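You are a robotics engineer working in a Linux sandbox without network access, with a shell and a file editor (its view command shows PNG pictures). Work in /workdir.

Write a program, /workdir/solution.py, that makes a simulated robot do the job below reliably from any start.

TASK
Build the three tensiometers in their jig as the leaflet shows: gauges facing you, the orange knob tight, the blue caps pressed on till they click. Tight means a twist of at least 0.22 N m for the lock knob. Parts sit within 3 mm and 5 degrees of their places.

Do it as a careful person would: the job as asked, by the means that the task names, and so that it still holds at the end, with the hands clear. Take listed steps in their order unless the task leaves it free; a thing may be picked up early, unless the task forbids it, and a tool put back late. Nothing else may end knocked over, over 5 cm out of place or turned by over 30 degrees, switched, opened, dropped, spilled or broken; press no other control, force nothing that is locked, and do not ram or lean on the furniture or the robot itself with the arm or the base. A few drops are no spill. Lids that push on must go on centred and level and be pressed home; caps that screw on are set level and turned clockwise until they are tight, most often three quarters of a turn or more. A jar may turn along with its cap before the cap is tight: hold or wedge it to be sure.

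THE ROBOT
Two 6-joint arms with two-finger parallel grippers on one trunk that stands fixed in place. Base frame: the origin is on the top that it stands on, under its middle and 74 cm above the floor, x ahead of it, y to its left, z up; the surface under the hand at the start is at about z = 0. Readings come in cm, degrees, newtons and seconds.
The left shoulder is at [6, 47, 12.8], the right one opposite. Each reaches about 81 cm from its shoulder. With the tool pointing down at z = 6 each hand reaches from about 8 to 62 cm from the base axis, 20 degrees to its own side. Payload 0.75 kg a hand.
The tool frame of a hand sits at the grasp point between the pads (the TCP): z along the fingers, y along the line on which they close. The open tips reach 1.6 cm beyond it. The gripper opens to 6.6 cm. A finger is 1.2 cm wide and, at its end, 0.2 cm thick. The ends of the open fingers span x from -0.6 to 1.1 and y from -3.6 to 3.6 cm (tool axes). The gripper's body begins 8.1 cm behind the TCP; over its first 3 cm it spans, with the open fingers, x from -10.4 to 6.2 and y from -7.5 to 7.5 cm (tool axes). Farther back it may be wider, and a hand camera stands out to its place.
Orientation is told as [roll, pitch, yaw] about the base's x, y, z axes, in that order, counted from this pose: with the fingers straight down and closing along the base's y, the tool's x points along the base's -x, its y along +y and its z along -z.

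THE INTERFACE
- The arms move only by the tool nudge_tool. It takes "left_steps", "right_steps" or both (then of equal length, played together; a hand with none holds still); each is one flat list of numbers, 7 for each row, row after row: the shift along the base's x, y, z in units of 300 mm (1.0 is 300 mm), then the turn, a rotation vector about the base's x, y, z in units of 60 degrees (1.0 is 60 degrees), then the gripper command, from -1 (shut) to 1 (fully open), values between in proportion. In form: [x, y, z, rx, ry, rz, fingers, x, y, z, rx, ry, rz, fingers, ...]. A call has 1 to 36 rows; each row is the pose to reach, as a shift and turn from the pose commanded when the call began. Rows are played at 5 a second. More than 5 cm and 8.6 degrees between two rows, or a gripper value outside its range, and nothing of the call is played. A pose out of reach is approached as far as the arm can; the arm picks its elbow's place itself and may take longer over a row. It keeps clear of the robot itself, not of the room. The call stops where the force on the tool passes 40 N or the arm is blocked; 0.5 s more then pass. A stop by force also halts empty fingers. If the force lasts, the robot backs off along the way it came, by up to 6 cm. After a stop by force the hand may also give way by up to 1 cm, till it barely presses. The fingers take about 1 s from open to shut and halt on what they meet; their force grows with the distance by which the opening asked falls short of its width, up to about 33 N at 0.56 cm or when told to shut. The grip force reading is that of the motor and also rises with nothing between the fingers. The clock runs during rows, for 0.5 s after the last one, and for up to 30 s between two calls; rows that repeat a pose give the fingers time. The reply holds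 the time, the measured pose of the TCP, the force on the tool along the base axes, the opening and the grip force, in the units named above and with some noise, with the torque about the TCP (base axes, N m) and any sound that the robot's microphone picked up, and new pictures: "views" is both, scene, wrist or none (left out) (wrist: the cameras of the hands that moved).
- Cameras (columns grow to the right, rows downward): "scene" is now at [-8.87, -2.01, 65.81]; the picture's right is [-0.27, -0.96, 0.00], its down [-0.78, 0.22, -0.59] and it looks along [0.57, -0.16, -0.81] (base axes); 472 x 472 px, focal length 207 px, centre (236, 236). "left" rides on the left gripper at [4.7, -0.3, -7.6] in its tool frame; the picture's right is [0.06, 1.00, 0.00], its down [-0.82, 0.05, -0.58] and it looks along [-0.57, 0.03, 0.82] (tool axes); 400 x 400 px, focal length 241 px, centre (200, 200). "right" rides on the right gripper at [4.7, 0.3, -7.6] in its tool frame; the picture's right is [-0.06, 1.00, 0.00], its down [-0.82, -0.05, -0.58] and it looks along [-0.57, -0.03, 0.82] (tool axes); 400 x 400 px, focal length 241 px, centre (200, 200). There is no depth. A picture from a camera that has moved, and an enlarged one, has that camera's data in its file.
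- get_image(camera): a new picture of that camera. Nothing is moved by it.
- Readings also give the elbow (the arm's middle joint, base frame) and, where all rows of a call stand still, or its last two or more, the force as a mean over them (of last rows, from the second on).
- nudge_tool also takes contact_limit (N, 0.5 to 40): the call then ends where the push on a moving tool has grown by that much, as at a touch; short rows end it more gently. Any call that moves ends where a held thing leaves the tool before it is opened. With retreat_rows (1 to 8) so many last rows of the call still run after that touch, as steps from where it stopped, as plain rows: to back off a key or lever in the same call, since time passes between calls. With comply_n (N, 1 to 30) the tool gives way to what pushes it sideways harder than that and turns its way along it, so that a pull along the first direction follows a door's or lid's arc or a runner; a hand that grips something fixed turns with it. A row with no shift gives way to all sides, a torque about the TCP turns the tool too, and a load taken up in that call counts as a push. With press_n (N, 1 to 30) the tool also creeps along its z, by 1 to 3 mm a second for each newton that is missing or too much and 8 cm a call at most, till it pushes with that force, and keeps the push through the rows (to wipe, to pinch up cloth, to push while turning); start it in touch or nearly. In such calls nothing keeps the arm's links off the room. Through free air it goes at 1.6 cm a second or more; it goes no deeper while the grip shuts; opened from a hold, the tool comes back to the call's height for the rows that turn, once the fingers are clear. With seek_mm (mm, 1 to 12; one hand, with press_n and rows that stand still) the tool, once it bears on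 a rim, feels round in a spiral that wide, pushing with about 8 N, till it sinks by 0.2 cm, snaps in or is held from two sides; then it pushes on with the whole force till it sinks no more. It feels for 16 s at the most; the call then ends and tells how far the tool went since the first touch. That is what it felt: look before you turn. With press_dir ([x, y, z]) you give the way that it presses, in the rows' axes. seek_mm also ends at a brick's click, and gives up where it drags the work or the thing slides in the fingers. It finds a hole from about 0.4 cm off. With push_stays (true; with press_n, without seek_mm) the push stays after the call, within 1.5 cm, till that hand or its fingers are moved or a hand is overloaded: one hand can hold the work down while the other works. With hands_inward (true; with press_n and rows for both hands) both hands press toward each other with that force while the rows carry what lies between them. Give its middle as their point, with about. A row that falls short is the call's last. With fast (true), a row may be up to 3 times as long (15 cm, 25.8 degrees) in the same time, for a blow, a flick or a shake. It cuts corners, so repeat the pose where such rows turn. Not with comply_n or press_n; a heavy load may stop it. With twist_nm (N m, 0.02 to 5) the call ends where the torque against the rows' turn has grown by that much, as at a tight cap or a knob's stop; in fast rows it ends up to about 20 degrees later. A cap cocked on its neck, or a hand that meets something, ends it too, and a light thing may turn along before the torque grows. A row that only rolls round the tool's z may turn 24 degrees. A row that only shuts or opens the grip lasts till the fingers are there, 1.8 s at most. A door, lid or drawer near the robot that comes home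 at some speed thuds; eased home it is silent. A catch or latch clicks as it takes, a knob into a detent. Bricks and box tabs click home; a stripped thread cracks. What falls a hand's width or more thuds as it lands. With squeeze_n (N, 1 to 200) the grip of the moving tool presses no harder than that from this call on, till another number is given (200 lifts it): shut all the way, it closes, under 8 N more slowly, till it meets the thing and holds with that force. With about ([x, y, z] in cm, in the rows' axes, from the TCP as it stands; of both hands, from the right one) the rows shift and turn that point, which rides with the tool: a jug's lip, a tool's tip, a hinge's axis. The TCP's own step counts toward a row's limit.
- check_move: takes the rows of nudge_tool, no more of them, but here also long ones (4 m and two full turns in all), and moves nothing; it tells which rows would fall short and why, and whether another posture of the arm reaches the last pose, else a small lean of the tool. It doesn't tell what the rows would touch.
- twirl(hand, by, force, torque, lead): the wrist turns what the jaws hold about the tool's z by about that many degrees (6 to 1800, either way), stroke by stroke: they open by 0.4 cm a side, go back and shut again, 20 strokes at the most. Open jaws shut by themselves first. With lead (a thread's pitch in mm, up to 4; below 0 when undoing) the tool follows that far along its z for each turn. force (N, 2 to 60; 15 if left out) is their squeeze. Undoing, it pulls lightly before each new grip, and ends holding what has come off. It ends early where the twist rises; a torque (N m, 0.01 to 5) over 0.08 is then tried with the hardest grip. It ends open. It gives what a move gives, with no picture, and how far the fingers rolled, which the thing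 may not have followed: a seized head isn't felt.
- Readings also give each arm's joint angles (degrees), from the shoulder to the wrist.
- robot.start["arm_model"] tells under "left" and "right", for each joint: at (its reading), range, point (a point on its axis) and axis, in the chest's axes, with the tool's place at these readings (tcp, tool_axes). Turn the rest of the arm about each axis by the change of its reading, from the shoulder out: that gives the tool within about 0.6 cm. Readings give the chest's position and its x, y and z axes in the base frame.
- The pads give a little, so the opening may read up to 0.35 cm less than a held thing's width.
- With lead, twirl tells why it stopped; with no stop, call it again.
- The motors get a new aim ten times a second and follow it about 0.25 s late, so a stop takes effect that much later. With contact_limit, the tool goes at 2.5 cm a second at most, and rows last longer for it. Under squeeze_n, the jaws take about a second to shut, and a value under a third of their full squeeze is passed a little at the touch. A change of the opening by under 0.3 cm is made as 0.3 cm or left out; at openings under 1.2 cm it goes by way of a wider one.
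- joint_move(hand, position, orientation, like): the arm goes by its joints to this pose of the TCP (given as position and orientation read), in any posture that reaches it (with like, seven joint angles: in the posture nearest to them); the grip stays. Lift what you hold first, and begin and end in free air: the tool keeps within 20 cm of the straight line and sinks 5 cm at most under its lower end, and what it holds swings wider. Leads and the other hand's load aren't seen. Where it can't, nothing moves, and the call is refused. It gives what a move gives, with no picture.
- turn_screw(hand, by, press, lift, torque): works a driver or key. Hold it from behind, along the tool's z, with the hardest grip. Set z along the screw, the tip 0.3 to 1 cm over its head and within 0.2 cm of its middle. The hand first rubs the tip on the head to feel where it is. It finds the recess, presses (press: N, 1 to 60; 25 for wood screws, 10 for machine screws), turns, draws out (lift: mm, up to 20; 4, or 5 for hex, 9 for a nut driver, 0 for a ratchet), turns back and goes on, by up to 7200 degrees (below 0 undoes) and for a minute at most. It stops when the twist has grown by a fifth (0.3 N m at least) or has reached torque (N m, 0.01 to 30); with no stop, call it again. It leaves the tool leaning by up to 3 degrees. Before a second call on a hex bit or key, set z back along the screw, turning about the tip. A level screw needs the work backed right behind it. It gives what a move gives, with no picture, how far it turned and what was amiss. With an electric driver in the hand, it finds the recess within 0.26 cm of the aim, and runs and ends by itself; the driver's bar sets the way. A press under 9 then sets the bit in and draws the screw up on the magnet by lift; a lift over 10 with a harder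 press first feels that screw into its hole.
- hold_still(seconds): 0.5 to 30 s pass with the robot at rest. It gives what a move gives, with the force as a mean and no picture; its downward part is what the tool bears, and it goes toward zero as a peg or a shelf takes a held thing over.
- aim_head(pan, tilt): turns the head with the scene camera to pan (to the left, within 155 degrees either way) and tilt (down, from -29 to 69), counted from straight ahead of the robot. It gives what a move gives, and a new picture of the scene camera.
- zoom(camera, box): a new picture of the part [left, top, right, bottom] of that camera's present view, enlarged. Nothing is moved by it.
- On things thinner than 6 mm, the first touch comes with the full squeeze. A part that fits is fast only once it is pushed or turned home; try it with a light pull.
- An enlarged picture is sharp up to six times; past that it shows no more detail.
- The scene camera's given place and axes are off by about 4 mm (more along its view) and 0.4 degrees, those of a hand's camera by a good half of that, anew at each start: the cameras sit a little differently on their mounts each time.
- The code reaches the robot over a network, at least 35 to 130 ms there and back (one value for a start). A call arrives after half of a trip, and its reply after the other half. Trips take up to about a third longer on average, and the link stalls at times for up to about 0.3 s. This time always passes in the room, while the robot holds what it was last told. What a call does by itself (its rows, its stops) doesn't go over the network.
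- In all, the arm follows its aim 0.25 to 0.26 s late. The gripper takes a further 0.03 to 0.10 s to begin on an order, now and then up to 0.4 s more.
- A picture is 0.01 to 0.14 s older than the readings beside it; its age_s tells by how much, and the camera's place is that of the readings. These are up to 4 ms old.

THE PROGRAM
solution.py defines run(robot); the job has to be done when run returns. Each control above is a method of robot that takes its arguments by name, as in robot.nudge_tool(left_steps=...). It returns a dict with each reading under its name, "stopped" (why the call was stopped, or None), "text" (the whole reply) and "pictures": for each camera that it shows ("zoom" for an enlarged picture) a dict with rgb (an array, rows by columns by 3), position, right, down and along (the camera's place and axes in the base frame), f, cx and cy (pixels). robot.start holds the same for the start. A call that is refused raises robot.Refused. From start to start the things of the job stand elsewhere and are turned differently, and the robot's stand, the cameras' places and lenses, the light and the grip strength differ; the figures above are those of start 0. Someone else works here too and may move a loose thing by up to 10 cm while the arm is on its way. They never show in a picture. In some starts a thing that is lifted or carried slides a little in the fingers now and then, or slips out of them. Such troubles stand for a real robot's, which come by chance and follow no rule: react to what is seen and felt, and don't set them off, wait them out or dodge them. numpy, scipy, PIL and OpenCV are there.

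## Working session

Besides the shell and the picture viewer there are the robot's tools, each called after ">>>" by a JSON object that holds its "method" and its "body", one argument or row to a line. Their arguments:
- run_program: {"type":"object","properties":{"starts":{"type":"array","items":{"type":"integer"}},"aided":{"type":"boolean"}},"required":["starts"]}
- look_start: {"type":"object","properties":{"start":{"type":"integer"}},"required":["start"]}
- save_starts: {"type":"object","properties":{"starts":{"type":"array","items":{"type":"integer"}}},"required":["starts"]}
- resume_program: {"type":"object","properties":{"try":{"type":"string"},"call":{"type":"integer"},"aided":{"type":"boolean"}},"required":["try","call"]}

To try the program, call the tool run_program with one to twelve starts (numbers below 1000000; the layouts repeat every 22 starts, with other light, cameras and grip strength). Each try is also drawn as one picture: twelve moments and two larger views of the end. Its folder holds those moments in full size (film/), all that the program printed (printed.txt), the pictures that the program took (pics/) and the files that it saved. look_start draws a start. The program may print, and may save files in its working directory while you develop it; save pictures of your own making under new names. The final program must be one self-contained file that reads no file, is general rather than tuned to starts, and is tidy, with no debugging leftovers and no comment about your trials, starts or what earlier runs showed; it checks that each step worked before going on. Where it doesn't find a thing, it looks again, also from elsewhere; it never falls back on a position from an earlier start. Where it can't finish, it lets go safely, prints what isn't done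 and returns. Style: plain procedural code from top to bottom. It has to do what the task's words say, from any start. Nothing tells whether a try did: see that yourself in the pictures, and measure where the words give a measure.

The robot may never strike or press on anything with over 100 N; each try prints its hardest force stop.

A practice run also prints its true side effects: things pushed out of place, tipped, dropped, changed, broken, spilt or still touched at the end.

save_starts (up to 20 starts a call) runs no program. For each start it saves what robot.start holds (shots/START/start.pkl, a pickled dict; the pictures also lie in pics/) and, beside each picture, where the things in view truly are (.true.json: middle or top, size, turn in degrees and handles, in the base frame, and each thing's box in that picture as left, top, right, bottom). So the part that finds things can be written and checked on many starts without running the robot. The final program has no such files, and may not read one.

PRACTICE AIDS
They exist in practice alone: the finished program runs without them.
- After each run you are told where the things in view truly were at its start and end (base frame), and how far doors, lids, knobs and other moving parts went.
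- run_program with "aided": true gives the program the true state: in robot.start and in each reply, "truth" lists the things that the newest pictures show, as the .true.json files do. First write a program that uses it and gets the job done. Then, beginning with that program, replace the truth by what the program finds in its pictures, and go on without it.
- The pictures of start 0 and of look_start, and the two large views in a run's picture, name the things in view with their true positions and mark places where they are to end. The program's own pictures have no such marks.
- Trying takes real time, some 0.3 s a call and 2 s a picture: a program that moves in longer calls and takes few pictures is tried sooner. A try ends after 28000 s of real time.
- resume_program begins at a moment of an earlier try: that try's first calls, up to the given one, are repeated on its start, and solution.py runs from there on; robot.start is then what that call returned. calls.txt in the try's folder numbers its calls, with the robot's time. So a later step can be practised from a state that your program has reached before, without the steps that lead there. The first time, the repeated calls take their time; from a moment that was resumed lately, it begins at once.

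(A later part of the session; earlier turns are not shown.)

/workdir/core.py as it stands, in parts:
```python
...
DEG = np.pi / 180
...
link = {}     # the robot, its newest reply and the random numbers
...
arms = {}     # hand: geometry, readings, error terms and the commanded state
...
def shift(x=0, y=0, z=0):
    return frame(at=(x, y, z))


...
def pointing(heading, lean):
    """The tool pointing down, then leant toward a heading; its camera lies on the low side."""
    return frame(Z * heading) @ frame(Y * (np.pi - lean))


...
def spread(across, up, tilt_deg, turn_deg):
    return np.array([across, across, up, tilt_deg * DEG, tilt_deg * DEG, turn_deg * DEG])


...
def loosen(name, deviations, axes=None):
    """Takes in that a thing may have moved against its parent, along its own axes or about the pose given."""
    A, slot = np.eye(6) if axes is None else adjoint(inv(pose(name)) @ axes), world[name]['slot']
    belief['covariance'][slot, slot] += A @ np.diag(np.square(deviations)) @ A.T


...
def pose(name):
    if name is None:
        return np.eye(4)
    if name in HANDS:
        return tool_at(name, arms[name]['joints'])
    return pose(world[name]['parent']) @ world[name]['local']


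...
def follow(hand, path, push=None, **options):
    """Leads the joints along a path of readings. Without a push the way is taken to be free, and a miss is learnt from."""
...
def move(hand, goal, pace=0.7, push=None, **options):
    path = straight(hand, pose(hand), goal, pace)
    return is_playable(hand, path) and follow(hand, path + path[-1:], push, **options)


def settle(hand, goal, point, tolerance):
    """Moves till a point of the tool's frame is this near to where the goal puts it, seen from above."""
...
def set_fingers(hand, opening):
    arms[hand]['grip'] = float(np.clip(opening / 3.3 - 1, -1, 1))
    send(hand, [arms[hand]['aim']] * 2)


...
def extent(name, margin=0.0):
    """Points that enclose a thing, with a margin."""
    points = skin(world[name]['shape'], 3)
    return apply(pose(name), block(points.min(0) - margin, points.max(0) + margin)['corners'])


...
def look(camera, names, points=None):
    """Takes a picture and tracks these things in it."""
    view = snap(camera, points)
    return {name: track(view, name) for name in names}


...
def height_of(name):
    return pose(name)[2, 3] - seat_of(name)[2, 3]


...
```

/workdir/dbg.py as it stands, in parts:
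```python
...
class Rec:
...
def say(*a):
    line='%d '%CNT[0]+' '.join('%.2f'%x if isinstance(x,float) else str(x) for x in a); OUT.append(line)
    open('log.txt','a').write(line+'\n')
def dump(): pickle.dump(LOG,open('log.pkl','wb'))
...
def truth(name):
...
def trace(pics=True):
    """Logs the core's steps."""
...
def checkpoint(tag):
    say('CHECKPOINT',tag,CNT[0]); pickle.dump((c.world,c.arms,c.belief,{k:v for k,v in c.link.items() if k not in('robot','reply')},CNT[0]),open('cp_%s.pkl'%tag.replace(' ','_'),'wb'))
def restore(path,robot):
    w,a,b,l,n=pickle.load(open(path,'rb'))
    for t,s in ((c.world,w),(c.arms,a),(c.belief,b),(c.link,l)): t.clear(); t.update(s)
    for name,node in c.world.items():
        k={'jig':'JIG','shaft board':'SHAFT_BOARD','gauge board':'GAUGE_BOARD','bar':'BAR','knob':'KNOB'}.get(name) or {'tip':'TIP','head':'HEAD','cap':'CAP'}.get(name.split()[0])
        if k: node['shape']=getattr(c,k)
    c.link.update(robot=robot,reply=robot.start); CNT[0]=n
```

```bash
cd /workdir && cat src/f_move.py src/g_plan.py
```

```text
# ---------------------------------------------------------------- moving

SOFTNESS = np.array([0.155, 0.155, 0.15, 0.52, 0.4, 0.5]) * DEG   # a joint's give for each N m
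FRICTION = np.array([0.26, 0.25, 0.36, 0.14, 0.12, 0.22]) * DEG   # a joint's lag without load
DRAG = np.array([0, 0.05, 0, 0.05, 0.05, 0]) * DEG                # its further lag for each N m
PAD = np.array([0.33, 0, 0.8])                                    # the middle of the pads in the tool's frame


def command_for(hand, joints, push=0):
    """The command that holds the joints so against weight and friction, and pushes down with this force."""
    arm, frames, weight = arms[hand], chain(hand, joints), weight_torques(hand, joints)
    force = -Z * push / 100
    pushing = np.r_[force, np.cross(apply(frames[6], PAD), force)] @ twists(frames)
    return joints + arm['trim'] + SOFTNESS * (pushing - weight) + arm['way'] * (FRICTION + DRAG * np.abs(weight))


def row_to(hand, command):
    step = difference(chain(hand, command)[6], chain(hand, arms[hand]['aim'])[6])
    return [*step[:3] / 30, *step[3:] / (60 * DEG), arms[hand]['grip']]


def send(hand, commands, **options):
    """Plays joint commands as rows, with more rows where two lie far apart. False if the arm did not follow."""
    arm, fine = arms[hand], []
    for before, after in zip([arm['aim']] + commands, commands):
        step = difference(chain(hand, after)[6], chain(hand, before)[6])
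        fine += list(np.linspace(before, after, 2 + int(max(norm(step[:3]) / 4.5, norm(step[3:]) / (8 * DEG))))[1:])
    for first in range(0, len(fine), 36):
        rows = [float(number) for command in fine[first:first + 36] for number in row_to(hand, command)]
        reply = note(link['robot'].nudge_tool(**{hand + '_steps': rows}, **options))
        arm['aim'] = fine[first:first + 36][-1]
        if reply['stopped'] or 'out of reach' in reply['text']:
            arm['way'] = np.zeros(6)
            arm['aim'] = command_for(hand, arm['joints'])
            return False
    return True


def follow(hand, path, push=None, **options):
    """Leads the joints along a path of readings. Without a push the way is taken to be free, and a miss is learnt from."""
    arm = arms[hand]
    anchor, commands = arm['joints'], []
    for joints in path:
        moving = np.abs(joints - anchor) > 0.05 * DEG
        arm['way'], anchor = np.where(moving, np.sign(joints - anchor), arm['way']), np.where(moving, joints, anchor)
        commands.append(command_for(hand, anchor, push or 0))
    followed = send(hand, commands, **options)
    if followed and push is None:
        arm['trim'] = arm['trim'] + 0.5 * (anchor - arm['joints']).clip(-DEG, DEG)
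    return followed


def straight(hand, start, goal, pace):
    """The joint readings along a straight way of the tool, pace cm apart."""
    step = difference(goal, start)
    count = 1 + int(max(norm(step[:3]) / pace, norm(step[3:]) / (5 * DEG)))
    return [joints_to_read(hand, displaced(start, step * (index + 1) / count)) for index in range(count)]


def swing(hand, start, goal):
    """The joint readings along a way that is straight in the joints."""
    fine = np.linspace(start, goal, 13)
    tools = [chain(hand, joints)[6] for joints in fine]
    steps = np.array([difference(b, a) for a, b in zip(tools, tools[1:])])
    rows = max(norm(steps[:, :3]).max() / 3.2, norm(steps[:, 3:]).max() / (6.5 * DEG), np.abs(fine[1] - start).max() / (9 * DEG))
    return list(np.linspace(start, goal, 2 + int(12 * rows))[1:])


def is_playable(hand, path):
    """Whether a path keeps within the joints' range, in small steps."""
    steps = np.diff([arms[hand]['joints']] + path, axis=0)
    return (np.array(path) > JOINT_LOW - DEG).all() and (np.array(path) < JOINT_HIGH + DEG).all() and np.abs(steps).max() < 25 * DEG


def move(hand, goal, pace=0.7, push=None, **options):
    path = straight(hand, pose(hand), goal, pace)
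    return is_playable(hand, path) and follow(hand, path + path[-1:], push, **options)


def settle(hand, goal, point, tolerance):
    """Moves till a point of the tool's frame is this near to where the goal puts it, seen from above."""
    for _ in range(8):
        if not move(hand, goal):
            return False
        miss = apply(pose(hand), point) - apply(goal, point)
        if norm(miss[:2]) < tolerance and abs(miss[2]) < 0.15:
            return True
    return norm(miss) < 0.35


def set_fingers(hand, opening):
    arms[hand]['grip'] = float(np.clip(opening / 3.3 - 1, -1, 1))
    send(hand, [arms[hand]['aim']] * 2)


def load_of(hand):
    return next((name for name, node in world.items() if node['parent'] == hand and node['shape']), None)


def other(hand):
    return HANDS[1 - HANDS.index(hand)]


def obstacles(hand, but=()):
    """The shapes of all that this hand should keep off, each with the way into its frame and its reach."""
    found = [(node['shape'], inv(pose(name))) for name, node in world.items()
             if node['shape'] and name not in but and name not in riders(hand) and is_known(name)]
    found += [(arm_shape(other(hand), arms[other(hand)]['joints']), np.eye(4))] * (other(hand) not in but)
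    return [(shape, back, reach_of(shape)) for shape, back in found]


def reach_of(shape):
    """How far a shape reaches from its origin."""
    return max(norm(solid['corners']).max() if 'planes' in solid else
               norm(solid['base'][:3, 3]) + np.hypot(solid['radius'], np.abs(solid['span']).max()) for solid in shape)


def hand_points(opening):
    """Points on the outside of a hand with this opening, in the tool's frame."""
    if 'skin' not in link:
        link['skin'] = skin(finger_shape(0, 1), 0.9), skin(PALM + HAND_CAMERA, 1.5)
    finger = link['skin'][0] + Y * opening / 2
    return np.vstack([finger, finger * (1, -1, 1), link['skin'][1]])


def clearance(points, things):
    """How far the points keep from the table and the things."""
    least = points[:, 2].min()
    for shape, back, reach in things:
        own = apply(back, points)
        near = norm(own) < reach + 3
        if near.any():
            least = min(least, distance_to(shape, own[near]).min())
    return least


def strain(joints):
    """A cost that grows near the joints' limits, a stretched elbow and a straight wrist."""
    if (joints < JOINT_LOW).any() or (joints > JOINT_HIGH).any() or joints[2] < 22 * DEG:
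        return np.inf
    margins = np.minimum(joints - JOINT_LOW, JOINT_HIGH - joints)
    lacks = np.r_[55 * DEG - joints[2], 35 * DEG - joints[4], joints[4] - 112 * DEG,
                  15 * DEG - margins[[1, 3, 5]], 15 * DEG - 8 * margins[0]].clip(0)
    return ((lacks / (12 * DEG)) ** 2).sum() + 0.15 * joints[3] ** 2 + 0.05 * joints[5] ** 2


def raised(hand, T, height):
    """The tool's pose lifted to a height, drawn in and unbent as far as the arm needs for that."""
    if T[2, 3] >= height:
        return T
    T = shift(z=height - T[2, 3]) @ T
    inward = (arms[hand]['shoulder'] - chain(hand, joints_for(hand, T))[4][:3, 3]) * (1, 1, 0)
    for _ in range(20):
        if joints_to_read(hand, T)[2] < 25 * DEG:
            T = shift(*inward / norm(inward)) @ T
    return tool_at(hand, joints_to_read(hand, T).clip(JOINT_LOW, JOINT_HIGH))


def travel(hand, goal):
    """Takes the hand to a pose by the lowest way that is clear."""
    start, things, load = pose(hand), obstacles(hand), load_of(hand)
    points = hand_points(arms[hand]['opening'])
    if load:
        points = np.vstack([points, apply(world[load]['local'], skin(world[load]['shape'], 1.2))])
    first, last = (clearance(apply(T, points), things) for T in (start, goal))
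    best, best_lack = None, np.inf
    for height in (0, 12, 16, 20, 24, 28, 32, 37):
        up, over = raised(hand, start, height), raised(hand, goal, height)
        legs = (straight(hand, start, up, 2.0), swing(hand, joints_to_read(hand, up), joints_to_read(hand, over)),
                straight(hand, over, goal, 1.8))
        if is_playable(hand, sum(legs, [])):
            wanted = (min(2.0, first, 0.6), 2.3, min(2.0, last, 0.6))
            lack = max(room - min(clearance(apply(tool_at(hand, joints), points), things) for joints in leg)
                       for room, leg in zip(wanted, legs))
            if lack < best_lack - 0.1:
                best, best_lack = sum(legs, []), lack
            if lack < 0.3:
                break
    return best_lack < 1.2 and follow(hand, best + best[-1:] * 2)


def park(hand):
    """Takes the hand up and aside, out of the pictures and out of the other arm's way."""
    goal = shift(*arms[hand]['shoulder'] * (1, 1, 0)) @ shift(23, 0, 29) @ pointing(0, 10 * DEG)
    return norm(difference(goal, pose(hand))[:3]) < 5 or travel(hand, goal)


# ---------------------------------------------------------------- the parts and how to hold them

def grip_frame(heading_deg, lean_deg, height):
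    """The tool's pose in a part's frame, with the pads on the part's axis at this height."""
    return shift(z=height) @ pointing(heading_deg * DEG, lean_deg * DEG) @ shift(*-PAD)


def grips(headings, leans, heights, best_lean):
    """Grips to choose from, each with a cost for being far from the best lean and from the first height."""
    return [(grip_frame(heading, lean, height), abs(lean - best_lean) / 40 + abs(height - heights[0]) / 6)
            for heading in headings for lean in leans for height in heights]


# width: between the pads; turns: in how many ways round it fits; entry: how high over its seat it first meets
# what takes it; lift: how far up it is free of its holder; push: the force that seats it.
KINDS = {
    'tip': dict(width=2.2, turns=24, entry=3.0, lift=3.0, push=7, grips=grips([0], (15, 30, 45, 57), [4.4], 45)),
    'shaft': dict(width=2.2, turns=24, entry=1.5, lift=3.0, push=10, grips=grips([0], (30, 45, 57), (4.5, 6.3), 45)),
    'bar': dict(width=4.0, turns=2, entry=7.6, lift=2.0, push=8, grips=grips([90], (-18, -9, 0, 9, 18), [1.25], 0),
                skews=(0, -4, 4, -8, 8)),
    'knob': dict(width=2.9, turns=24, entry=1.35, lift=2.0, push=5, grips=grips([0], (-30, -15, 0, 15, 30, 45), [1.6], 15)),
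    'head': dict(width=3.0, turns=1, entry=1.4, lift=3.0, push=10,
                 grips=grips((0, -15, 15, -30, 30, 180, 165, 195), (-30, -15, 0, 15, 30, 45), [3.5], 25)),
    'cap': dict(width=2.4, turns=24, entry=1.0, lift=2.0, push=25, grips=grips([0], (-30, -15, 0, 15, 30, 45), [1.35], 25)),
}


def kind_of(name):
    return next(KINDS[word] for word in name.split() if word in KINDS)


def opening_for(name):
    return kind_of(name)['width'] + 1.8


def list_seats():
    """Each part, in the leaflet's order, with the thing that takes it and its place on that thing."""
    seats = {f'tip {index}': ('jig', (0, y, PLATE_TOP)) for index, y in enumerate(STATIONS.values())}
    seats.update({f'{colour} shaft': (f'tip {index}', (0, 0, 5.0)) for index, colour in enumerate(STATIONS)})
    seats.update(bar=('jig', (0, 0, POST_TOP)), knob=('jig', (0, -POST_Y, POST_TOP + BAR_THICKNESS)))
    seats.update({f'head {index}': (f'{colour} shaft', (0, 0, SHAFT_LENGTH[colour] - 1.4)) for index, colour in enumerate(STATIONS)})
    seats.update({f'cap {index}': (f'head {index}', (0, 0, 4.42)) for index in range(3)})
    return seats


SEATS = list_seats()


def seat_of(name):
    base, at = SEATS[name]
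    return frame(Z * yaw_of(pose('jig')), apply(pose(base), at))


def pose_cost(hand, T, rise, points, things):
    """What speaks against working at this pose of the tool and coming to it from above."""
    low, high = joints_to_read(hand, T), joints_to_read(hand, shift(z=rise) @ T)
    cost = strain(low) + strain(high) / 2
    if cost > 30 or np.abs(high - low).max() > 70 * DEG:
        return np.inf
    for height in (0, rise / 2, rise):
        room = clearance(apply(T, points) + Z * height, things)
        if room < 0.1:
            return np.inf
        cost += (max(0, 1.8 - room) / 1.1) ** 2
    return cost


def hover_height(name, T):
    """How far above T the tool is clear of a part's top."""
    return max(3.0, extent(name)[:, 2].max() + 2.5 - T[2, 3])


def plan_grip(name):
    """Chooses the hand, its grip in the part's frame and its grip in the seat's frame."""
    kind, place, seat = kind_of(name), pose(name), seat_of(name)
    points, best, best_cost = hand_points(opening_for(name)), None, np.inf
    turns = [frame(Z * 2 * np.pi * index / kind['turns']) for index in range(kind['turns'])]
    for hand in HANDS:
        things = obstacles(hand, [other(hand)])
        at_seat = obstacles(hand, [other(hand), name])
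        for grip, dislike in sorted(kind['grips'], key=lambda option: option[1]):
            if dislike >= best_cost:
                break
            sets = [(pose_cost(hand, seat @ turn @ grip, kind['entry'] + 1.5, points, at_seat), turn @ grip) for turn in turns]
            set_cost, set_grip = min(sets, key=lambda option: option[0])
            if dislike + set_cost >= best_cost:
                continue
            for turn, skew in ((turn, skew) for turn in turns for skew in kind.get('skews', [0])):
                take_grip = turn @ shift(z=1 + abs(skew) / 28) @ frame(Y * skew * DEG) @ shift(z=-1) @ grip
                T = place @ take_grip
                cost = dislike + set_cost + abs(skew) / 3 + pose_cost(hand, T, hover_height(name, T), points, things)
                if cost < best_cost:
                    best, best_cost = (hand, take_grip, set_grip), cost
    return best
```

```bash
cd /workdir && cat src/h_job.py dbg.py solution.py ov.py build.py
```

```text
# ---------------------------------------------------------------- looking

FIXTURES = ('jig', 'shaft board', 'gauge board')


def parts():
    return [name for name in FIXTURES + tuple(SEATS) if is_known(name)]


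def extent(name, margin=0.0):
    """Points that enclose a thing, with a margin."""
    points = skin(world[name]['shape'], 3)
    return apply(pose(name), block(points.min(0) - margin, points.max(0) + margin)['corners'])


def around(point, size):
    return block(np.subtract(point, size), np.add(point, size))['corners']


def look(camera, names, points=None):
    """Takes a picture and tracks these things in it."""
    view = snap(camera, points)
    return {name: track(view, name) for name in names}


def survey():
    """Enlarged pictures of the whole mat from the head."""
    return [snap('scene', block((3, y - 21, 0), (47, y + 21, 8))['corners']) for y in (17, -17, -50)]


def take_vantage(hand, target, distance, heading_deg):
    """Brings a hand's camera to look at a point, about this far off and about from this side."""
    things, points = obstacles(hand), hand_points(arms[hand]['opening'])
    toward = target - arms[hand]['shoulder']
    options = []
    for turn, lean, farther in np.mgrid[-90:91:15, 0:46:15, 0:13:4].reshape(3, -1).T:
        R = pointing(np.arctan2(toward[1], toward[0]) + (heading_deg + turn) * DEG, lean * DEG)
        T = shift(*target - apply(R @ arms[hand]['mount'], np.array([0, -0.3, 0.95]) * (distance + farther))) @ R
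        options.append((strain(joints_to_read(hand, T)) + abs(turn) / 30 + abs(lean - 15) / 40 + farther / 4, T))
    for cost, T in sorted(options, key=lambda option: option[0])[:60]:
        if cost < 20 and clearance(apply(T, points), things) > 4:
            return travel(hand, T)
    return False


def get_bearings():
    """Parks the arms, finds every thing and learns how the arms and the cameras truly sit."""
    for hand in HANDS:
        park(hand)
    picture = note(link['robot'].aim_head(pan=-20, tilt=57))['pictures']['scene']
    put('scene camera', None, camera_reading(picture), spread(0.3, 0.55, 0.4, 0.4))
    whole = view_of('scene', picture)
    learn_mat(whole)
    list_things()
    views = survey()
    for name in FIXTURES + ('bar', 'knob', 'cap 0', 'cap 1', 'cap 2'):
        find(name, views)
    for view in views:
        for name in parts():
            track(view, name)
    mark_leaflet(whole)
    for hand in HANDS[::-1]:
        for opening in (6.6, 2.0):
            set_fingers(hand, opening)
            view = snap(hand)
            track(view, hand)
        learn_mat(view)
        for heading in (-60, 0, 60):
            if take_vantage(hand, apply(pose('jig'), (0, 0, 4)), 26, heading):
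                look(hand, parts())
        park(hand)


# ---------------------------------------------------------------- taking and setting a part

def root_of(name):
    return name if world[name]['parent'] is None else root_of(world[name]['parent'])


def holds(hand, name):
    return abs(arms[hand]['opening'] - kind_of(name)['width'] + 0.15) < 0.4


def loosen_in_hand(hand, name, slide, swivel_deg):
    """Takes in that a part may have slid along the pads and swivelled between them."""
    loosen(name, np.array([slide, 0.02, slide, 0.3 * DEG, swivel_deg * DEG, 0.3 * DEG]), pose(hand) @ shift(*PAD))


def take(hand, name, grip):
    """Looks at a part from above and from near, grips it and lifts it. False if it is not in the hand then."""
    root = root_of(name)
    names = [root] + [name] * (name != root)
    set_fingers(hand, opening_for(name))
    if not travel(hand, shift(z=hover_height(name, pose(name) @ grip)) @ pose(name) @ grip):
        return False
    if root != 'jig':
        loosen_on_table(root, 0.3, 2)
    if not look(hand, riders(root), extent(root, 2))[name]:
        return False
    if not move(hand, shift(z=1.5) @ pose(name) @ grip, 1.2) or not look(hand, names, extent(name, 2))[name]:
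        return False
    if not settle(hand, pose(name) @ grip, PAD, 0.1):
        return False
    set_fingers(hand, 0)
    if not holds(hand, name):
        set_fingers(hand, opening_for(name))
        return False
    attach(name, hand)
    loosen(name, spread(0.12, 0.08, 2.5, 2.5), pose(hand) @ shift(*PAD))
    move(hand, shift(z=kind_of(name)['lift'] + 0.5) @ pose(hand), 0.5, push=0)
    return holds(hand, name)


def tool_for(name, grip, height):
    """The tool's pose that holds a part at this height over its seat, with about this grip."""
    held, turns = world[name]['local'], kind_of(name)['turns']
    spin = yaw_of(grip @ held)
    if turns < 24:
        spin = np.round(spin * turns / (2 * np.pi)) * 2 * np.pi / turns
    return seat_of(name) @ frame(Z * spin, Z * height) @ inv(held)


def height_of(name):
    return pose(name)[2, 3] - seat_of(name)[2, 3]


def line_up(hand, name, grip):
    """Looks at a held part and at its seat, and brings it just over where it enters."""
    entry, base = kind_of(name)['entry'], SEATS[name][0]
    names = ['jig'] + [rider for rider in riders('jig')[1:] if name == 'bar' or rider == base] + [name]
    loosen_in_hand(hand, name, 0.2, 4)
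    both = np.vstack([extent(name, 1), around(apply(seat_of(name), Z * entry), 2.5)])
    seen = [look(hand, names, both)[name], look('scene', names, np.vstack([both, around(seat_of(name)[:3, 3], 5)]))[name]]
    if not any(seen) or not move(hand, tool_for(name, grip, entry + 0.9)):
        return False
    loosen_in_hand(hand, name, 0.05, 1)
    look(hand, names, None if name == 'bar' else around(apply(seat_of(name), Z * (entry + 1.2)), 2.8))
    return settle(hand, tool_for(name, grip, entry + 0.3), world[name]['local'][:3, 3], 0.06)


def lower(hand, name, grip, most):
    """Lowers a held part step by step, pushing harder where it is held up. Gives the height at which it stays."""
    push, entry = 0, kind_of(name)['entry']
    for _ in range(45):
        height = height_of(name)
        step = 0.35 if entry - height < 0.5 or name == 'bar' else 0.6
        if not move(hand, tool_for(name, grip, height - step), 0.15, push) or not holds(hand, name):
            break
        if height_of(name) < height - 0.12:
            push = max(0, push - 2) if push < 10 else push
        elif push >= most:
            break
        else:
            push = min(most, push + 2.5 + push / 3)
    height = height_of(name)
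    follow(hand, [arms[hand]['joints']] * 3, push=0)
    return height


def let_go(hand, name):
    """Opens the fingers and rises clear of a part."""
    attach(name, 'jig')
    loosen(name, spread(0.1, 0.3, 2, 2))
    set_fingers(hand, opening_for(name))
    move(hand, shift(z=min(4.0, hover_height(name, pose(hand)))) @ pose(hand), 1.0)
import numpy as np, cv2, pickle, glob
from PIL import Image
import core as c
np.set_printoptions(precision=2,suppress=True,linewidth=170)
def overlay(view,names=None,scale=2,gamma=.8):
    im=cv2.resize((255*(view['smooth'].clip(0,255)/255.)**gamma).astype('u1'),None,fx=scale,fy=scale,interpolation=cv2.INTER_CUBIC)
    for n in (names if names is not None else [n for n,x in c.world.items() if x['shape']]):
        T=c.pose(n); P,D=c.visible_edges(view,n,T)
        for u in c.project(view,c.apply(c.inv(c.pose(view['camera']))@T,P)):
            cv2.circle(im,tuple(np.round(((u+.5)*scale-.5)*16).astype(int).tolist()),12,(255,0,255),-1,cv2.LINE_AA,4)
    return im
def sheet(ims,out='/workdir/tmp/a.png',cols=3,size=560):
    ims=[cv2.resize(i,(size,size),interpolation=cv2.INTER_AREA) for i in ims]
    while len(ims)%cols: ims.append(0*ims[0])
    Image.fromarray(np.vstack([np.hstack(ims[i:i+cols]) for i in range(0,len(ims),cols)])).save(out)
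class Fake:
    def __init__(s,st): s.start=st
LOG=[]; CNT=[0]
class Rec:
    def __init__(s,robot):
        s.robot=robot; s.start=robot.start; s.Refused=robot.Refused; LOG.append(dict(call='start',args={},r=robot.start,n=0))
    def __getattr__(s,name):
        def f(**kw):
            pre={h:(a['joints'].copy(),a.get('aim',a['joints']).copy()) for h,a in c.arms.items()}
            r=getattr(s.robot,name)(**kw); CNT[0]+=1
            LOG.append(dict(call=name,args=kw,r=r,n=CNT[0],pre=pre))
            if r.get('stopped'): say('STOPPED',r['stopped'])
            for line in r['text'].split('\n'):
                if not line.startswith(('t:','left_','right_','chest','head pan','left joints','right joints')) and name!='zoom' and line.strip(): say('  text:',line[:300])
            return r
        return f
OUT=[]
def say(*a):
    line='%d '%CNT[0]+' '.join('%.2f'%x if isinstance(x,float) else str(x) for x in a); OUT.append(line)
    open('log.txt','a').write(line+'\n')
def dump(): pickle.dump(LOG,open('log.pkl','wb'))
LAST={}
def hook(save=True):
    m0,t0,s0=c.match,c.track,c.snap
    def match(view,name,T,cov): LAST[name]=f=m0(view,name,T,cov); return f
    def track(view,name,within=None):
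        r=t0(view,name,within); f=LAST[name]
        if f: say('   track',view['camera'],name,r,'n',f['count'],'fit %.2f col %.2f'%(f['fit'],f['colour']),'step',f['step']*[1,1,1,57.3,57.3,57.3])
        return r
    c.match,c.track=match,track
def shot(view,tag='',names=None):
    cv2.imwrite('ov_%04d_%s.jpg'%(CNT[0],tag.replace(' ','_')),overlay(view,names)[...,::-1])
def d6(A,B): return c.difference(A,B)*[1,1,1,57.3,57.3,57.3]
def truth(name):
    key={'tip':'porous','shaft':'tensiometer shaft','bar':'steady','knob':'knob','head':'gauge head','cap':'filler'}
    k=[v for w,v in key.items() if w in name.split()]
    if 'board' in name: k=[name]
    ts=[x for x in (LOG[-1]['r'].get('truth') or []) if k and k[0] in x['name']]
    if not ts: return ''
    h={'porous':3.25,'steady':.6,'knob':1.1,'gauge head':2.71,'filler':.9}.get(k[0]) or c.SHAFT_LENGTH.get(name.split()[0],3)/2
    m=c.apply(c.pose(name),(0,0,h)); t=min(ts,key=lambda x:c.norm(np.array(x['centre'])-m))
    return 'truth-est %s tilt %s/%.1f yaw %s/%.1f'%(np.array(t['centre'])-m,t.get('tilt'),c.tilt_of(c.pose(name))*57.3,t.get('yaw'),c.yaw_of(c.pose(name))*57.3)
def trace(pics=True):
    """Logs the core's steps."""
    def wrap(n,after):
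        f0=getattr(c,n)
        def f(*a,**k): r=f0(*a,**k); after(r,*a,**k); return r
        setattr(c,n,f)
    m0=c.match
    def match(view,name,T,cov): LAST[name]=f=m0(view,name,T,cov); return f
    c.match=match; VIEW=[None]
    def snapped(v,*a,**k): VIEW[0]=v
    wrap('snap',snapped)
    def looked(r,camera,names,points=None):
        say('look',camera,' | '.join('%s %s%s'%(n,{True:'+',False:'NO',None:'?'}[r[n]],' %.2f,%.2f d%.2f'%(LAST[n]['fit'],LAST[n]['colour'],c.norm(LAST[n]['step'][:3])) if LAST.get(n) else '') for n in names if r[n] is not None or len(names)<4),truth(names[-1]) if len(names)<9 else '')
        if pics: shot(VIEW[0],camera)
    wrap('look',looked)
    def went(r,hand,goal,pace=0,push=None,**k):
        L=c.load_of(hand); R=c.link['reply']
        p=c.world[L]['local'][:3,3] if L else c.PAD
        say('  move',hand[0],'' if r else 'FAILED','miss',c.apply(c.pose(hand),p)-c.apply(goal,p),'%.1fdeg'%(c.norm(d6(c.pose(hand),goal)[3:])),'push',push if push is None else float(push),'F',R[hand+'_contact_force'],'h %.2f'%c.height_of(L) if L in c.SEATS else '','gap',R[hand+'_finger_gap'])
    wrap('move',went)
    wrap('travel',lambda r,hand,goal: say('travel',hand,r,'t',c.link['reply']['t'],'q',(c.arms[hand]['joints']*57.3).round(0),'miss',d6(c.pose(hand),goal)[:3]))
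    wrap('set_fingers',lambda r,hand,o: say('fingers',hand,o,c.link['reply'][hand+'_finger_gap'],c.link['reply'][hand+'_grip_force']))
    def planned(r,name,*a,**k):
        if not r: return say('PLAN',name,'none')
        g=lambda T:'(head %.0f lean %.0f z %.1f)'%(np.arctan2(-T[1,0],-T[0,0])*57.3,np.arcsin(np.clip(-T[2,0],-1,1))*57.3,T[2,3])
        say('PLAN',name,r[0],g(c.pose(name)@r[1]),g(c.seat_of(name)@r[2]))
    wrap('plan_grip',planned)
    for n in ('take','line_up','lower','find'):
        wrap(n,lambda r,*a,n=n,**k: say(n.upper(),[x for x in a if isinstance(x,str)],r))
def checkpoint(tag):
    say('CHECKPOINT',tag,CNT[0]); pickle.dump((c.world,c.arms,c.belief,{k:v for k,v in c.link.items() if k not in('robot','reply')},CNT[0]),open('cp_%s.pkl'%tag.replace(' ','_'),'wb'))
def restore(path,robot):
    w,a,b,l,n=pickle.load(open(path,'rb'))
    for t,s in ((c.world,w),(c.arms,a),(c.belief,b),(c.link,l)): t.clear(); t.update(s)
    for name,node in c.world.items():
        k={'jig':'JIG','shaft board':'SHAFT_BOARD','gauge board':'GAUGE_BOARD','bar':'BAR','knob':'KNOB'}.get(name) or {'tip':'TIP','head':'HEAD','cap':'CAP'}.get(name.split()[0])
        if k: node['shape']=getattr(c,k)
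    c.link.update(robot=robot,reply=robot.start); CNT[0]=n
import sys; sys.path.insert(0, '/workdir')
import dbg, core as c
dbg.trace()
from dbg import *
from core import *
def run(robot):
    try:
        restore('/workdir/runs/014_start0/cp_bar.pkl', Rec(robot))
        name = 'knob'
        hand, grip, set_ = plan_grip(name); kind = kind_of(name)
        park(other(hand))
        if not take(hand, name, grip): return
        look(hand, [name], extent(name, 1))
        travel(hand, tool_for(name, set_, kind['entry'] + 2.7))
        if not line_up(hand, name, set_): return
        height = lower(hand, name, set_, kind['push'])
        let_go(hand, name)
        look(hand, ['jig', 'bar', name], extent(name, 2)); look('scene', ['jig', 'bar', name], extent(name, 5))
        say('PLACED', name, d6(pose(name), seat_of(name))); checkpoint(name)
    finally:
        dump()
import sys,glob,cv2,numpy as np
from PIL import Image
d=sys.argv[1]; cols=int(sys.argv[2]); size=int(sys.argv[3]); ims=[]
for n in sys.argv[4:]:
    for f in sorted(glob.glob(f'/workdir/runs/{d}/ov_{int(n):04d}_*.jpg')):
        im=cv2.resize(cv2.imread(f),(size,size),interpolation=cv2.INTER_AREA); cv2.putText(im,f.split('ov_')[1][:-4],(4,16),0,.5,(0,255,255),1); ims.append(im)
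while len(ims)%cols: ims.append(0*ims[0])
cv2.imwrite('/workdir/tmp/a.png',np.vstack([np.hstack(ims[i:i+cols]) for i in range(0,len(ims),cols)]))
import glob
open('/workdir/core.py','w').write(''.join(open(f).read() for f in sorted(glob.glob('/workdir/src/[a-z]_*.py'))))
```

```bash
cd /workdir && ls runs runs/015_start0 runs/014_start0 | head -120; cat runs/015_start0/log.txt | cut -c1-200; cat runs/015_start0/printed.txt | tail -20
```

```text
runs:
003_start0
004_start0
005_start0
005_start1
005_start2
005_start3
006_start1
007_start1
008_start0
008_start1
008_start10
008_start2
008_start3
008_start4
008_start5
008_start6
008_start7
008_start8
008_start9
009_start0
010_start0
010_start2
010_start5
011_start0
011_start2
011_start5
012_start0
013_start0
014_start0
015_start0

runs/014_start0:
calls.txt
cp_bar.pkl
cp_green_shaft.pkl
cp_red_shaft.pkl
cp_start.pkl
cp_tip_0.pkl
cp_tip_1.pkl
cp_tip_2.pkl
cp_yellow_shaft.pkl
film
film.png
log.pkl
log.txt
ov_0012_right.jpg
ov_0014_right.jpg
ov_0016_right.jpg
ov_0023_left.jpg
ov_0025_left.jpg
ov_0027_left.jpg
ov_0031_left.jpg
ov_0033_left.jpg
ov_0040_left.jpg
ov_0042_left.jpg
ov_0043_scene.jpg
ov_0045_left.jpg
ov_0068_left.jpg
ov_0069_scene.jpg
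ov_0072_left.jpg
ov_0074_left.jpg
ov_0079_left.jpg
ov_0081_left.jpg
ov_0082_scene.jpg
ov_0084_left.jpg
ov_0111_left.jpg
ov_0112_scene.jpg
ov_0116_right.jpg
ov_0118_right.jpg
ov_0125_right.jpg
ov_0127_right.jpg
ov_0128_scene.jpg
ov_0130_right.jpg
ov_0148_right.jpg
ov_0149_scene.jpg
ov_0153_left.jpg
ov_0155_left.jpg
ov_0160_left.jpg
ov_0162_left.jpg
ov_0163_scene.jpg
ov_0165_left.jpg
ov_0178_left.jpg
ov_0179_scene.jpg
ov_0183_right.jpg
ov_0185_right.jpg
ov_0193_right.jpg
ov_0195_right.jpg
ov_0196_scene.jpg
ov_0198_right.jpg
ov_0216_right.jpg
ov_0217_scene.jpg
ov_0220_right.jpg
ov_0222_right.jpg
ov_0226_right.jpg
ov_0229_right.jpg
ov_0230_scene.jpg
ov_0232_right.jpg
ov_0252_right.jpg
ov_0253_scene.jpg
ov_0256_right.jpg
ov_0258_right.jpg
ov_0262_right.jpg
ov_0264_right.jpg
ov_0265_scene.jpg
ov_0267_right.jpg
ov_0305_right.jpg
ov_0306_scene.jpg
pics
printed.txt
solution.py

runs/015_start0:
calls.txt
cp_knob.pkl
film
film.png
log.pkl
log.txt
ov_0310_right.jpg
306 PLAN knob right (head -28 lean -0 z 2.4) (head 60 lean 0 z 14.1)
307 fingers right 4.70 4.74 0.10
309 travel right True t 479.00 q [-24. -12. 137.  -1.  54.   1.] miss [ 0.09 -0.    0.03]
310 look right knob + 0.62,0.64 d0.25 truth-est [ 0.23  0.01 -0.  ] tilt 0/0.0 yaw 167.0/4.9
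311   move r  miss [ 0.08  0.05 -0.02] 0.5deg push None F [1.4, 1.2, 2.5]  gap 4.74
312 look right knob + 0.59,0.48 d0.04 truth-est [ 0.24  0.01 -0.01] tilt 0/0.0 yaw 167.0/5.4
313   move r  miss [ 0.02 -0.03 -0.03] 0.3deg push None F [0.0, -1.0, 2.3]  gap 4.74
314 fingers right 0 2.82 33.10
315   move r  miss [-0.11  0.11 -0.05] 0.1deg push 0.00 F [-0.3, 0.1, -4.4] h -9.26 gap 2.82
315 TAKE ['right', 'knob'] True
316 look right knob + 0.44,0.64 d0.16 truth-est [ 0.16  0.06 -0.01] tilt 0/1.1 yaw 167.0/5.4
317 travel right True t 489.60 q [ 43.   5.  94.  -2.  79. -21.] miss [-0.18 -0.14  0.08]
318 look right jig + 0.63,1.00 d0.07 | knob + 0.41,0.95 d0.02 truth-est [ 0.04 -0.06  0.08] tilt 1/0.2 yaw -109.0/88.5
319 look scene jig + 0.75,0.94 d0.04 | knob ? truth-est [ 0.04 -0.06  0.08] tilt 1/0.2 yaw -109.0/88.5
320   move r  miss [0.04 0.04 0.14] 0.2deg push None F [-0.1, 0.5, 2.1] h 2.39 gap 2.82
321 look right jig + 0.65,1.00 d0.08 | knob + 0.46,0.95 d0.01 truth-est [ 0.01 -0.12  0.02] tilt 1/0.3 yaw -109.0/88.8
322   move r  miss [0.04 0.14 0.04] 0.2deg push None F [-0.5, 1.5, 2.6] h 1.69 gap 2.82
323   move r  miss [-0.06  0.11 -0.01] 0.3deg push None F [3.6, 4.9, 0.8] h 1.64 gap 2.82
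324   move r  miss [-0.01 -0.05  0.05] 0.2deg push None F [0.4, 1.4, -2.9] h 1.70 gap 2.82
324 LINE_UP ['right', 'knob'] True
325   move r  miss [ 0.   -0.09 -0.05] 0.2deg push 0.00 F [1.6, 0.8, 2.5] h 1.30 gap 2.82
326   move r  miss [-0.06 -0.05  0.04] 0.3deg push 0.00 F [0.5, -0.1, 2.7] h 0.99 gap 2.82
327   move r  miss [-0.07 -0.03  0.01] 0.2deg push 0.00 F [-0.8, 0.1, 3.1] h 0.65 gap 2.82
328   move r  miss [-0.09 -0.05  0.45] 0.1deg push 0.00 F [-0.7, -1.4, 13.5] h 0.50 gap 2.79
329   move r  miss [-0.08 -0.04  0.59] 0.2deg push 0.00 F [-2.2, -2.5, 16.5] h 0.49 gap 2.79
330   move r  miss [-0.07 -0.03  0.59] 0.4deg push 2.50 F [-1.5, -2.3, 17.2] h 0.48 gap 2.79
331   move r  miss [-0.07 -0.03  0.59] 0.4deg push 5.00 F [-3.3, -1.1, 16.1] h 0.47 gap 2.79
332 LOWER ['right', 'knob'] 0.47
333 fingers right 4.70 4.68 0.00
334   move r  miss [-0.07 -0.09 -0.15] 0.1deg push None F [-0.9, 1.1, -3.2]  gap 4.68
335 look right jig + 0.61,1.00 d0.07 | bar + 0.80,0.89 d0.07 | knob + 0.59,1.00 d0.10 truth-est [ 0.03 -0.07 -0.05] tilt 0/0.3 yaw -105.0/87.4
336 look scene jig + 0.74,0.93 d0.01 | bar + 0.94,0.96 d0.02 | knob NO 0.80,0.00 d0.03 truth-est [ 0.03 -0.07 -0.04] tilt 0/0.3 yaw -105.0/87.4
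336 PLACED knob [-0.   -0.03  0.54  0.32 -0.04 87.6 ]
336 CHECKPOINT knob 336
```

View /workdir/start0/pics/000_scene.png

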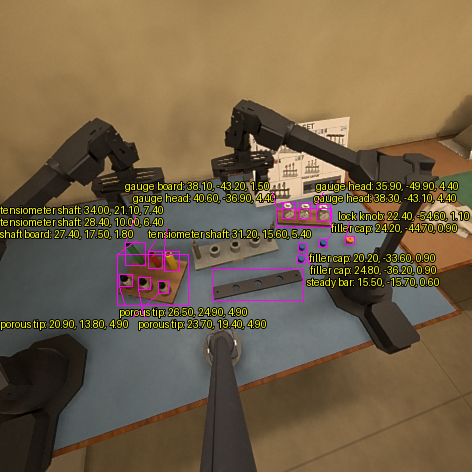

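```bash
cd /workdir && python3 ov.py 015_start0 3 520 310 312 318 321 335 336; ls runs/015_start0/pics | tail; tail -5 runs/015_start0/calls.txt; cat shots/0/pics/000_scene.true.json | head -60
```

```text
360_zoom.json
360_zoom.png
361_zoom.json
361_zoom.png
363_zoom.json
363_zoom.png
377_zoom.json
377_zoom.png
378_zoom.json
378_zoom.png
332 507.0 s nudge_tool
333 508.2 s nudge_tool
334 509.8 s nudge_tool
335 509.9 s zoom
336 510.1 s zoom
{"time_s": 0.0, "things": [{"name": "porous tip", "centre": [26.5, 24.9, 4.9], "size": [2.2, 2.2, 6.5], "yaw": 153.0, "tilt": 0, "foot_top_z": [1.6, 8.1], "box": [119, 274, 132, 286]}, {"name": "tensiometer shaft", "centre": [31.2, 15.6, 5.4], "size": [2.2, 2.2, 7.5], "yaw": 153.0, "tilt": 0, "foot_top_z": [1.6, 9.1], "box": [148, 251, 162, 268]}, {"name": "gauge head", "centre": [40.6, -36.9, 4.4], "size": [4.0, 5.0, 5.5], "yaw": -96.0, "tilt": 0, "foot_top_z": [1.6, 7.1], "box": [282, 202, 295, 218]}, {"name": "porous tip", "centre": [23.7, 19.4, 4.9], "size": [2.2, 2.2, 6.5], "yaw": 153.0, "tilt": 0, "foot_top_z": [1.6, 8.1], "box": [138, 277, 150, 289]}, {"name": "tensiometer shaft", "centre": [28.4, 10.0, 6.4], "size": [2.2, 2.2, 9.5], "yaw": 153.0, "tilt": 0, "foot_top_z": [1.6, 11.1], "box": [164, 251, 179, 271]}, {"name": "gauge head", "centre": [38.3, -43.1, 4.4], "size": [4.0, 5.0, 5.5], "yaw": -119.0, "tilt": 0, "foot_top_z": [1.6, 7.1], "box": [299, 203, 310, 219]}, {"name": "porous tip", "centre": [20.9, 13.8, 4.9], "size": [2.2, 2.2, 6.5], "yaw": 153.0, "tilt": 0, "foot_top_z": [1.6, 8.1], "box": [158, 281, 168, 293]}, {"name": "tensiometer shaft", "centre": [34.0, 21.1, 7.4], "size": [2.2, 2.2, 11.5], "yaw": 153.0, "tilt": 0, "foot_top_z": [1.6, 13.1], "box": [125, 242, 145, 265]}, {"name": "gauge head", "centre": [35.9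, -49.9, 4.4], "size": [4.0, 5.0, 5.5], "yaw": -104.0, "tilt": 0, "foot_top_z": [1.6, 7.1], "box": [316, 204, 330, 220]}, {"name": "steady bar", "centre": [15.5, -15.7, 0.6], "size": [30.0, 4.0, 1.2], "yaw": -93.0, "tilt": 0, "foot_top_z": [0.0, 1.2], "box": [212, 269, 303, 300]}, {"name": "filler cap", "centre": [20.2, -33.6, 0.9], "size": [2.4, 2.4, 1.8], "yaw": -180.0, "tilt": 0, "foot_top_z": [0.0, 1.8], "box": [297, 255, 305, 263]}, {"name": "filler cap", "centre": [24.8, -36.2, 0.9], "size": [2.4, 2.4, 1.8], "yaw": -167.0, "tilt": 0, "foot_top_z": [0.0, 1.8], "box": [298, 243, 306, 251]}, {"name": "filler cap", "centre": [24.2, -44.7, 0.9], "size": [2.4, 2.4, 1.8], "yaw": -178.0, "tilt": 0, "foot_top_z": [0.0, 1.8], "box": [319, 239, 327, 247]}, {"name": "lock knob", "centre": [22.4, -54.6, 1.1], "size": [3.0, 3.0, 2.1], "yaw": 167.0, "tilt": 0, "foot_top_z": [0.0, 2.1], "box": [345, 236, 354, 244]}, {"name": "shaft board", "centre": [27.4, 17.5, 1.8], "size": [19.0, 15.0, 3.6], "yaw": -117.0, "tilt": 0, "foot_top_z": [0.0, 3.6], "box": [117, 254, 188, 305]}, {"name": "gauge board", "centre": [38.1, -43.2, 1.5], "size": [21.0, 8.0, 3.0], "yaw": -110.0, "tilt": 0, "foot_top_z": [0.0, 3.0], "box": [276, 208, 331, 227]}]}
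```

View /workdir/tmp/a.png

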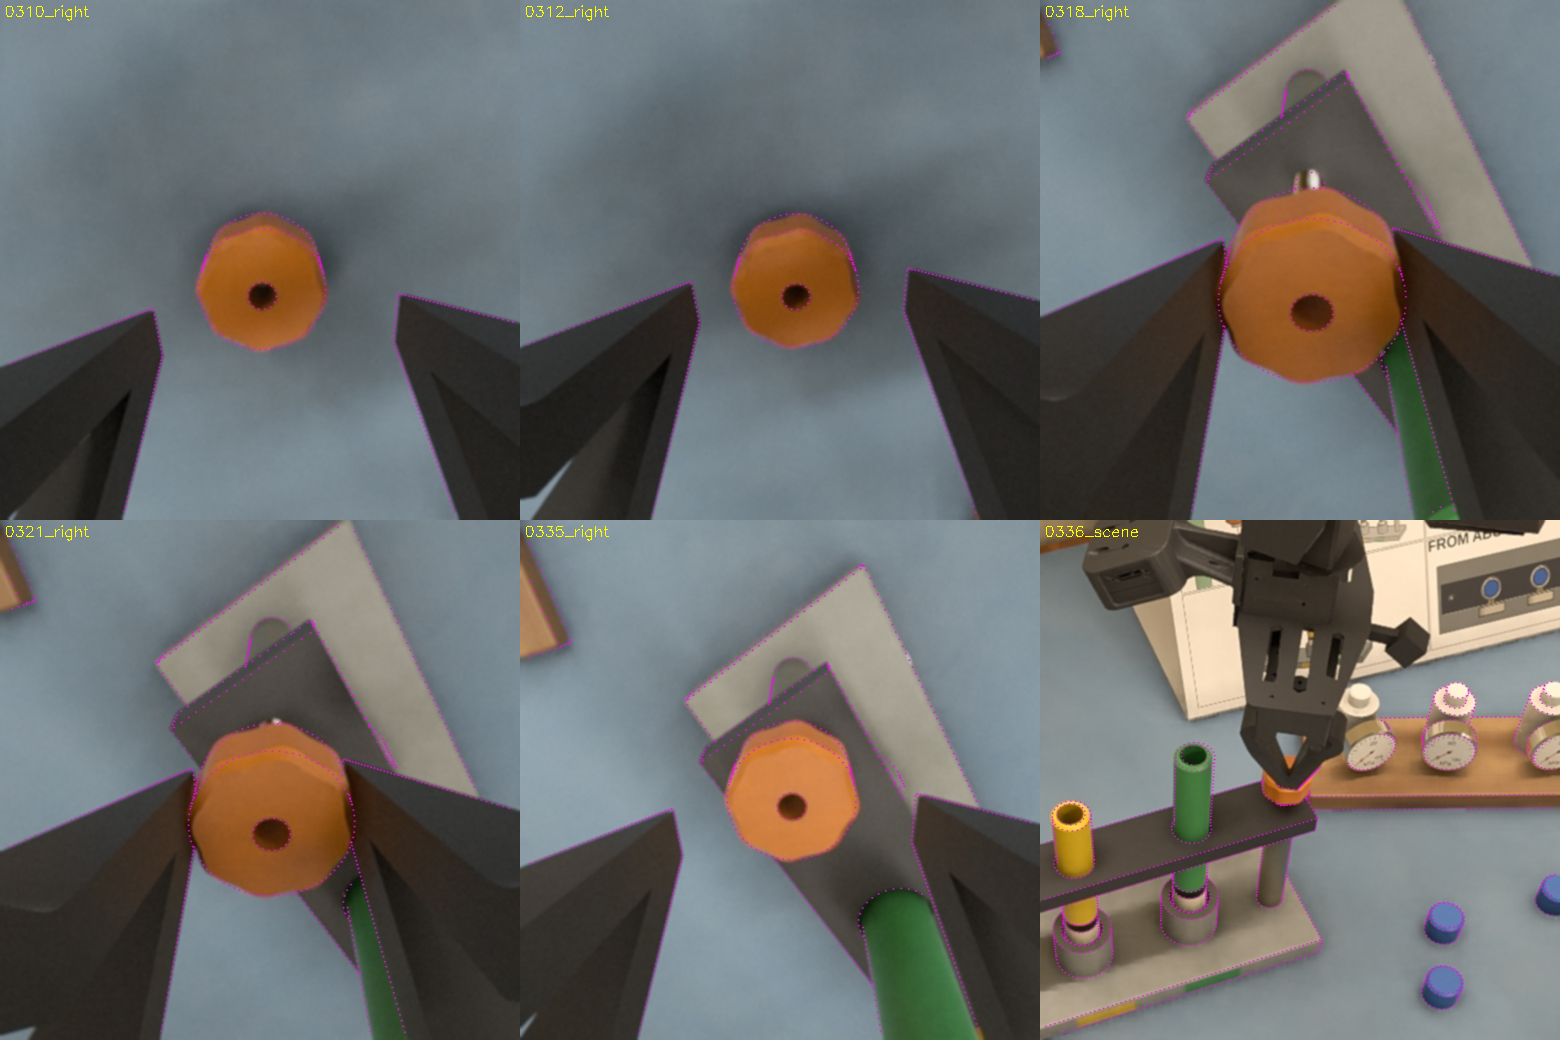

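```bash
cd /workdir && cat > solution.py <<'EOF'
import sys; sys.path.insert(0, '/workdir')
import dbg, core as c
dbg.trace()
from dbg import *
from core import *
def run(robot):
    try:
        restore('/workdir/runs/015_start0/cp_knob.pkl', Rec(robot))
        hand='right'
        at = lambda heading, up=0: shift(*pose('knob')[:3,3]) @ shift(z=2.3+up) @ pointing(heading*DEG, 0)
        set_fingers(hand, 3.9)
        move(hand, at(135, 2.5), 1.0)
        for stroke in range(12):
            look(hand, ['jig','bar','knob'], extent('knob',2))
            say('knob h', height_of('knob'))
            settle(hand, at(135), (0,0,1), 0.06)
            set_fingers(hand, 0)
            q = arms[hand]['joints'].copy()
            path=[q + np.r_[0,0,0,0,0,a*DEG] for a in np.arange(7.5,91,7.5)]
            ok = follow(hand, path, push=2, twist_nm=0.3)
            R=link['reply']
            say('stroke', stroke, ok, (arms[hand]['joints']-q)*57.3, R[hand+'_contact_force'], R[hand+'_wrist_torque'], R[hand+'_finger_gap'], truth('knob'), [t['centre'] for t in R.get('truth',[]) if 'knob' in t['name']])
            set_fingers(hand, 3.9)
            if not ok: break
            move(hand, at(135), 1.0)
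            loosen('knob', spread(0.02,0.15,0.5,5))
        move(hand, shift(z=3)@pose(hand))
        loosen('knob', spread(0.02,0.15,0.5,5))
        look(hand, ['jig','bar','knob'], extent('knob',2))
        say('knob h', height_of('knob'))
        checkpoint('turned')
    finally:
        dump()
EOF
```

```text
(no output)
```

>>> {"method": "resume_program", "body": {
  "try": "015_start0",
  "call": 336,
  "aided": true
}}

```text
start 0: the program ran to its end; ended at 670 s after 96 calls; force stops 0; side effects: none; picture: runs/016_start0/film.png
truly, at the start (base frame, cm): porous tip middle [26.5, 24.9, 4.9], turned 153.0 degrees; tensiometer shaft middle [31.2, 15.6, 5.4], turned 153.0 degrees; gauge head middle [40.6, -36.9, 4.4], turned -96.0 degrees; porous tip middle [23.7, 19.4, 4.9], turned 153.0 degrees; tensiometer shaft middle [28.4, 10.0, 6.4], turned 153.0 degrees; gauge head middle [38.3, -43.1, 4.4], turned -119.0 degrees; porous tip middle [20.9, 13.8, 4.9], turned 153.0 degrees; tensiometer shaft middle [34.0, 21.1, 7.4], turned 153.0 degrees; gauge head middle [35.9, -49.9, 4.4], turned -104.0 degrees; steady bar middle [15.5, -15.7, 0.6], turned -93.0 degrees; filler cap middle [20.2, -33.6, 0.9], turned -180.0 degrees; filler cap middle [24.8, -36.2, 0.9], turned -167.0 degrees; filler cap middle [24.2, -44.7, 0.9], turned -178.0 degrees; lock knob middle [22.4, -54.6, 1.1], turned 167.0 degrees; shaft board middle [27.4, 17.5, 1.8], turned -117.0 degrees; gauge board middle [38.1, -43.2, 1.5], turned -110.0 degrees
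truly, at the end (base frame, cm): tensiometer shaft middle [30.5, -4.5, 10.4], turned 120.0 degrees; gauge head middle [40.6, -36.9, 4.4], turned -96.0 degrees; tensiometer shaft middle [30.5, -12.0, 11.4], turned 149.0 degrees; gauge head middle [38.3, -43.1, 4.4], turned -119.0 degrees; tensiometer shaft middle [30.5, -19.4, 12.4], turned -119.0 degrees; gauge head middle [35.9, -49.9, 4.4], turned -104.0 degrees; steady bar middle [30.5, -11.9, 11.1], turned -90.0 degrees; filler cap middle [20.2, -33.6, 0.9], turned -180.0 degrees; filler cap middle [24.8, -36.2, 0.9], turned -167.0 degrees; filler cap middle [24.2, -44.7, 0.9], turned -178.0 degrees; lock knob middle [30.5, -25.5, 13.0], turned -112.0 degrees; gauge board middle [38.1, -43.2, 1.5], turned -110.0 degrees; leaflet middle [58.3, -48.1, 13.3], turned -92.0 degrees; shaft board middle [27.2, 17.4, 1.8], turned -117.0 degrees
```

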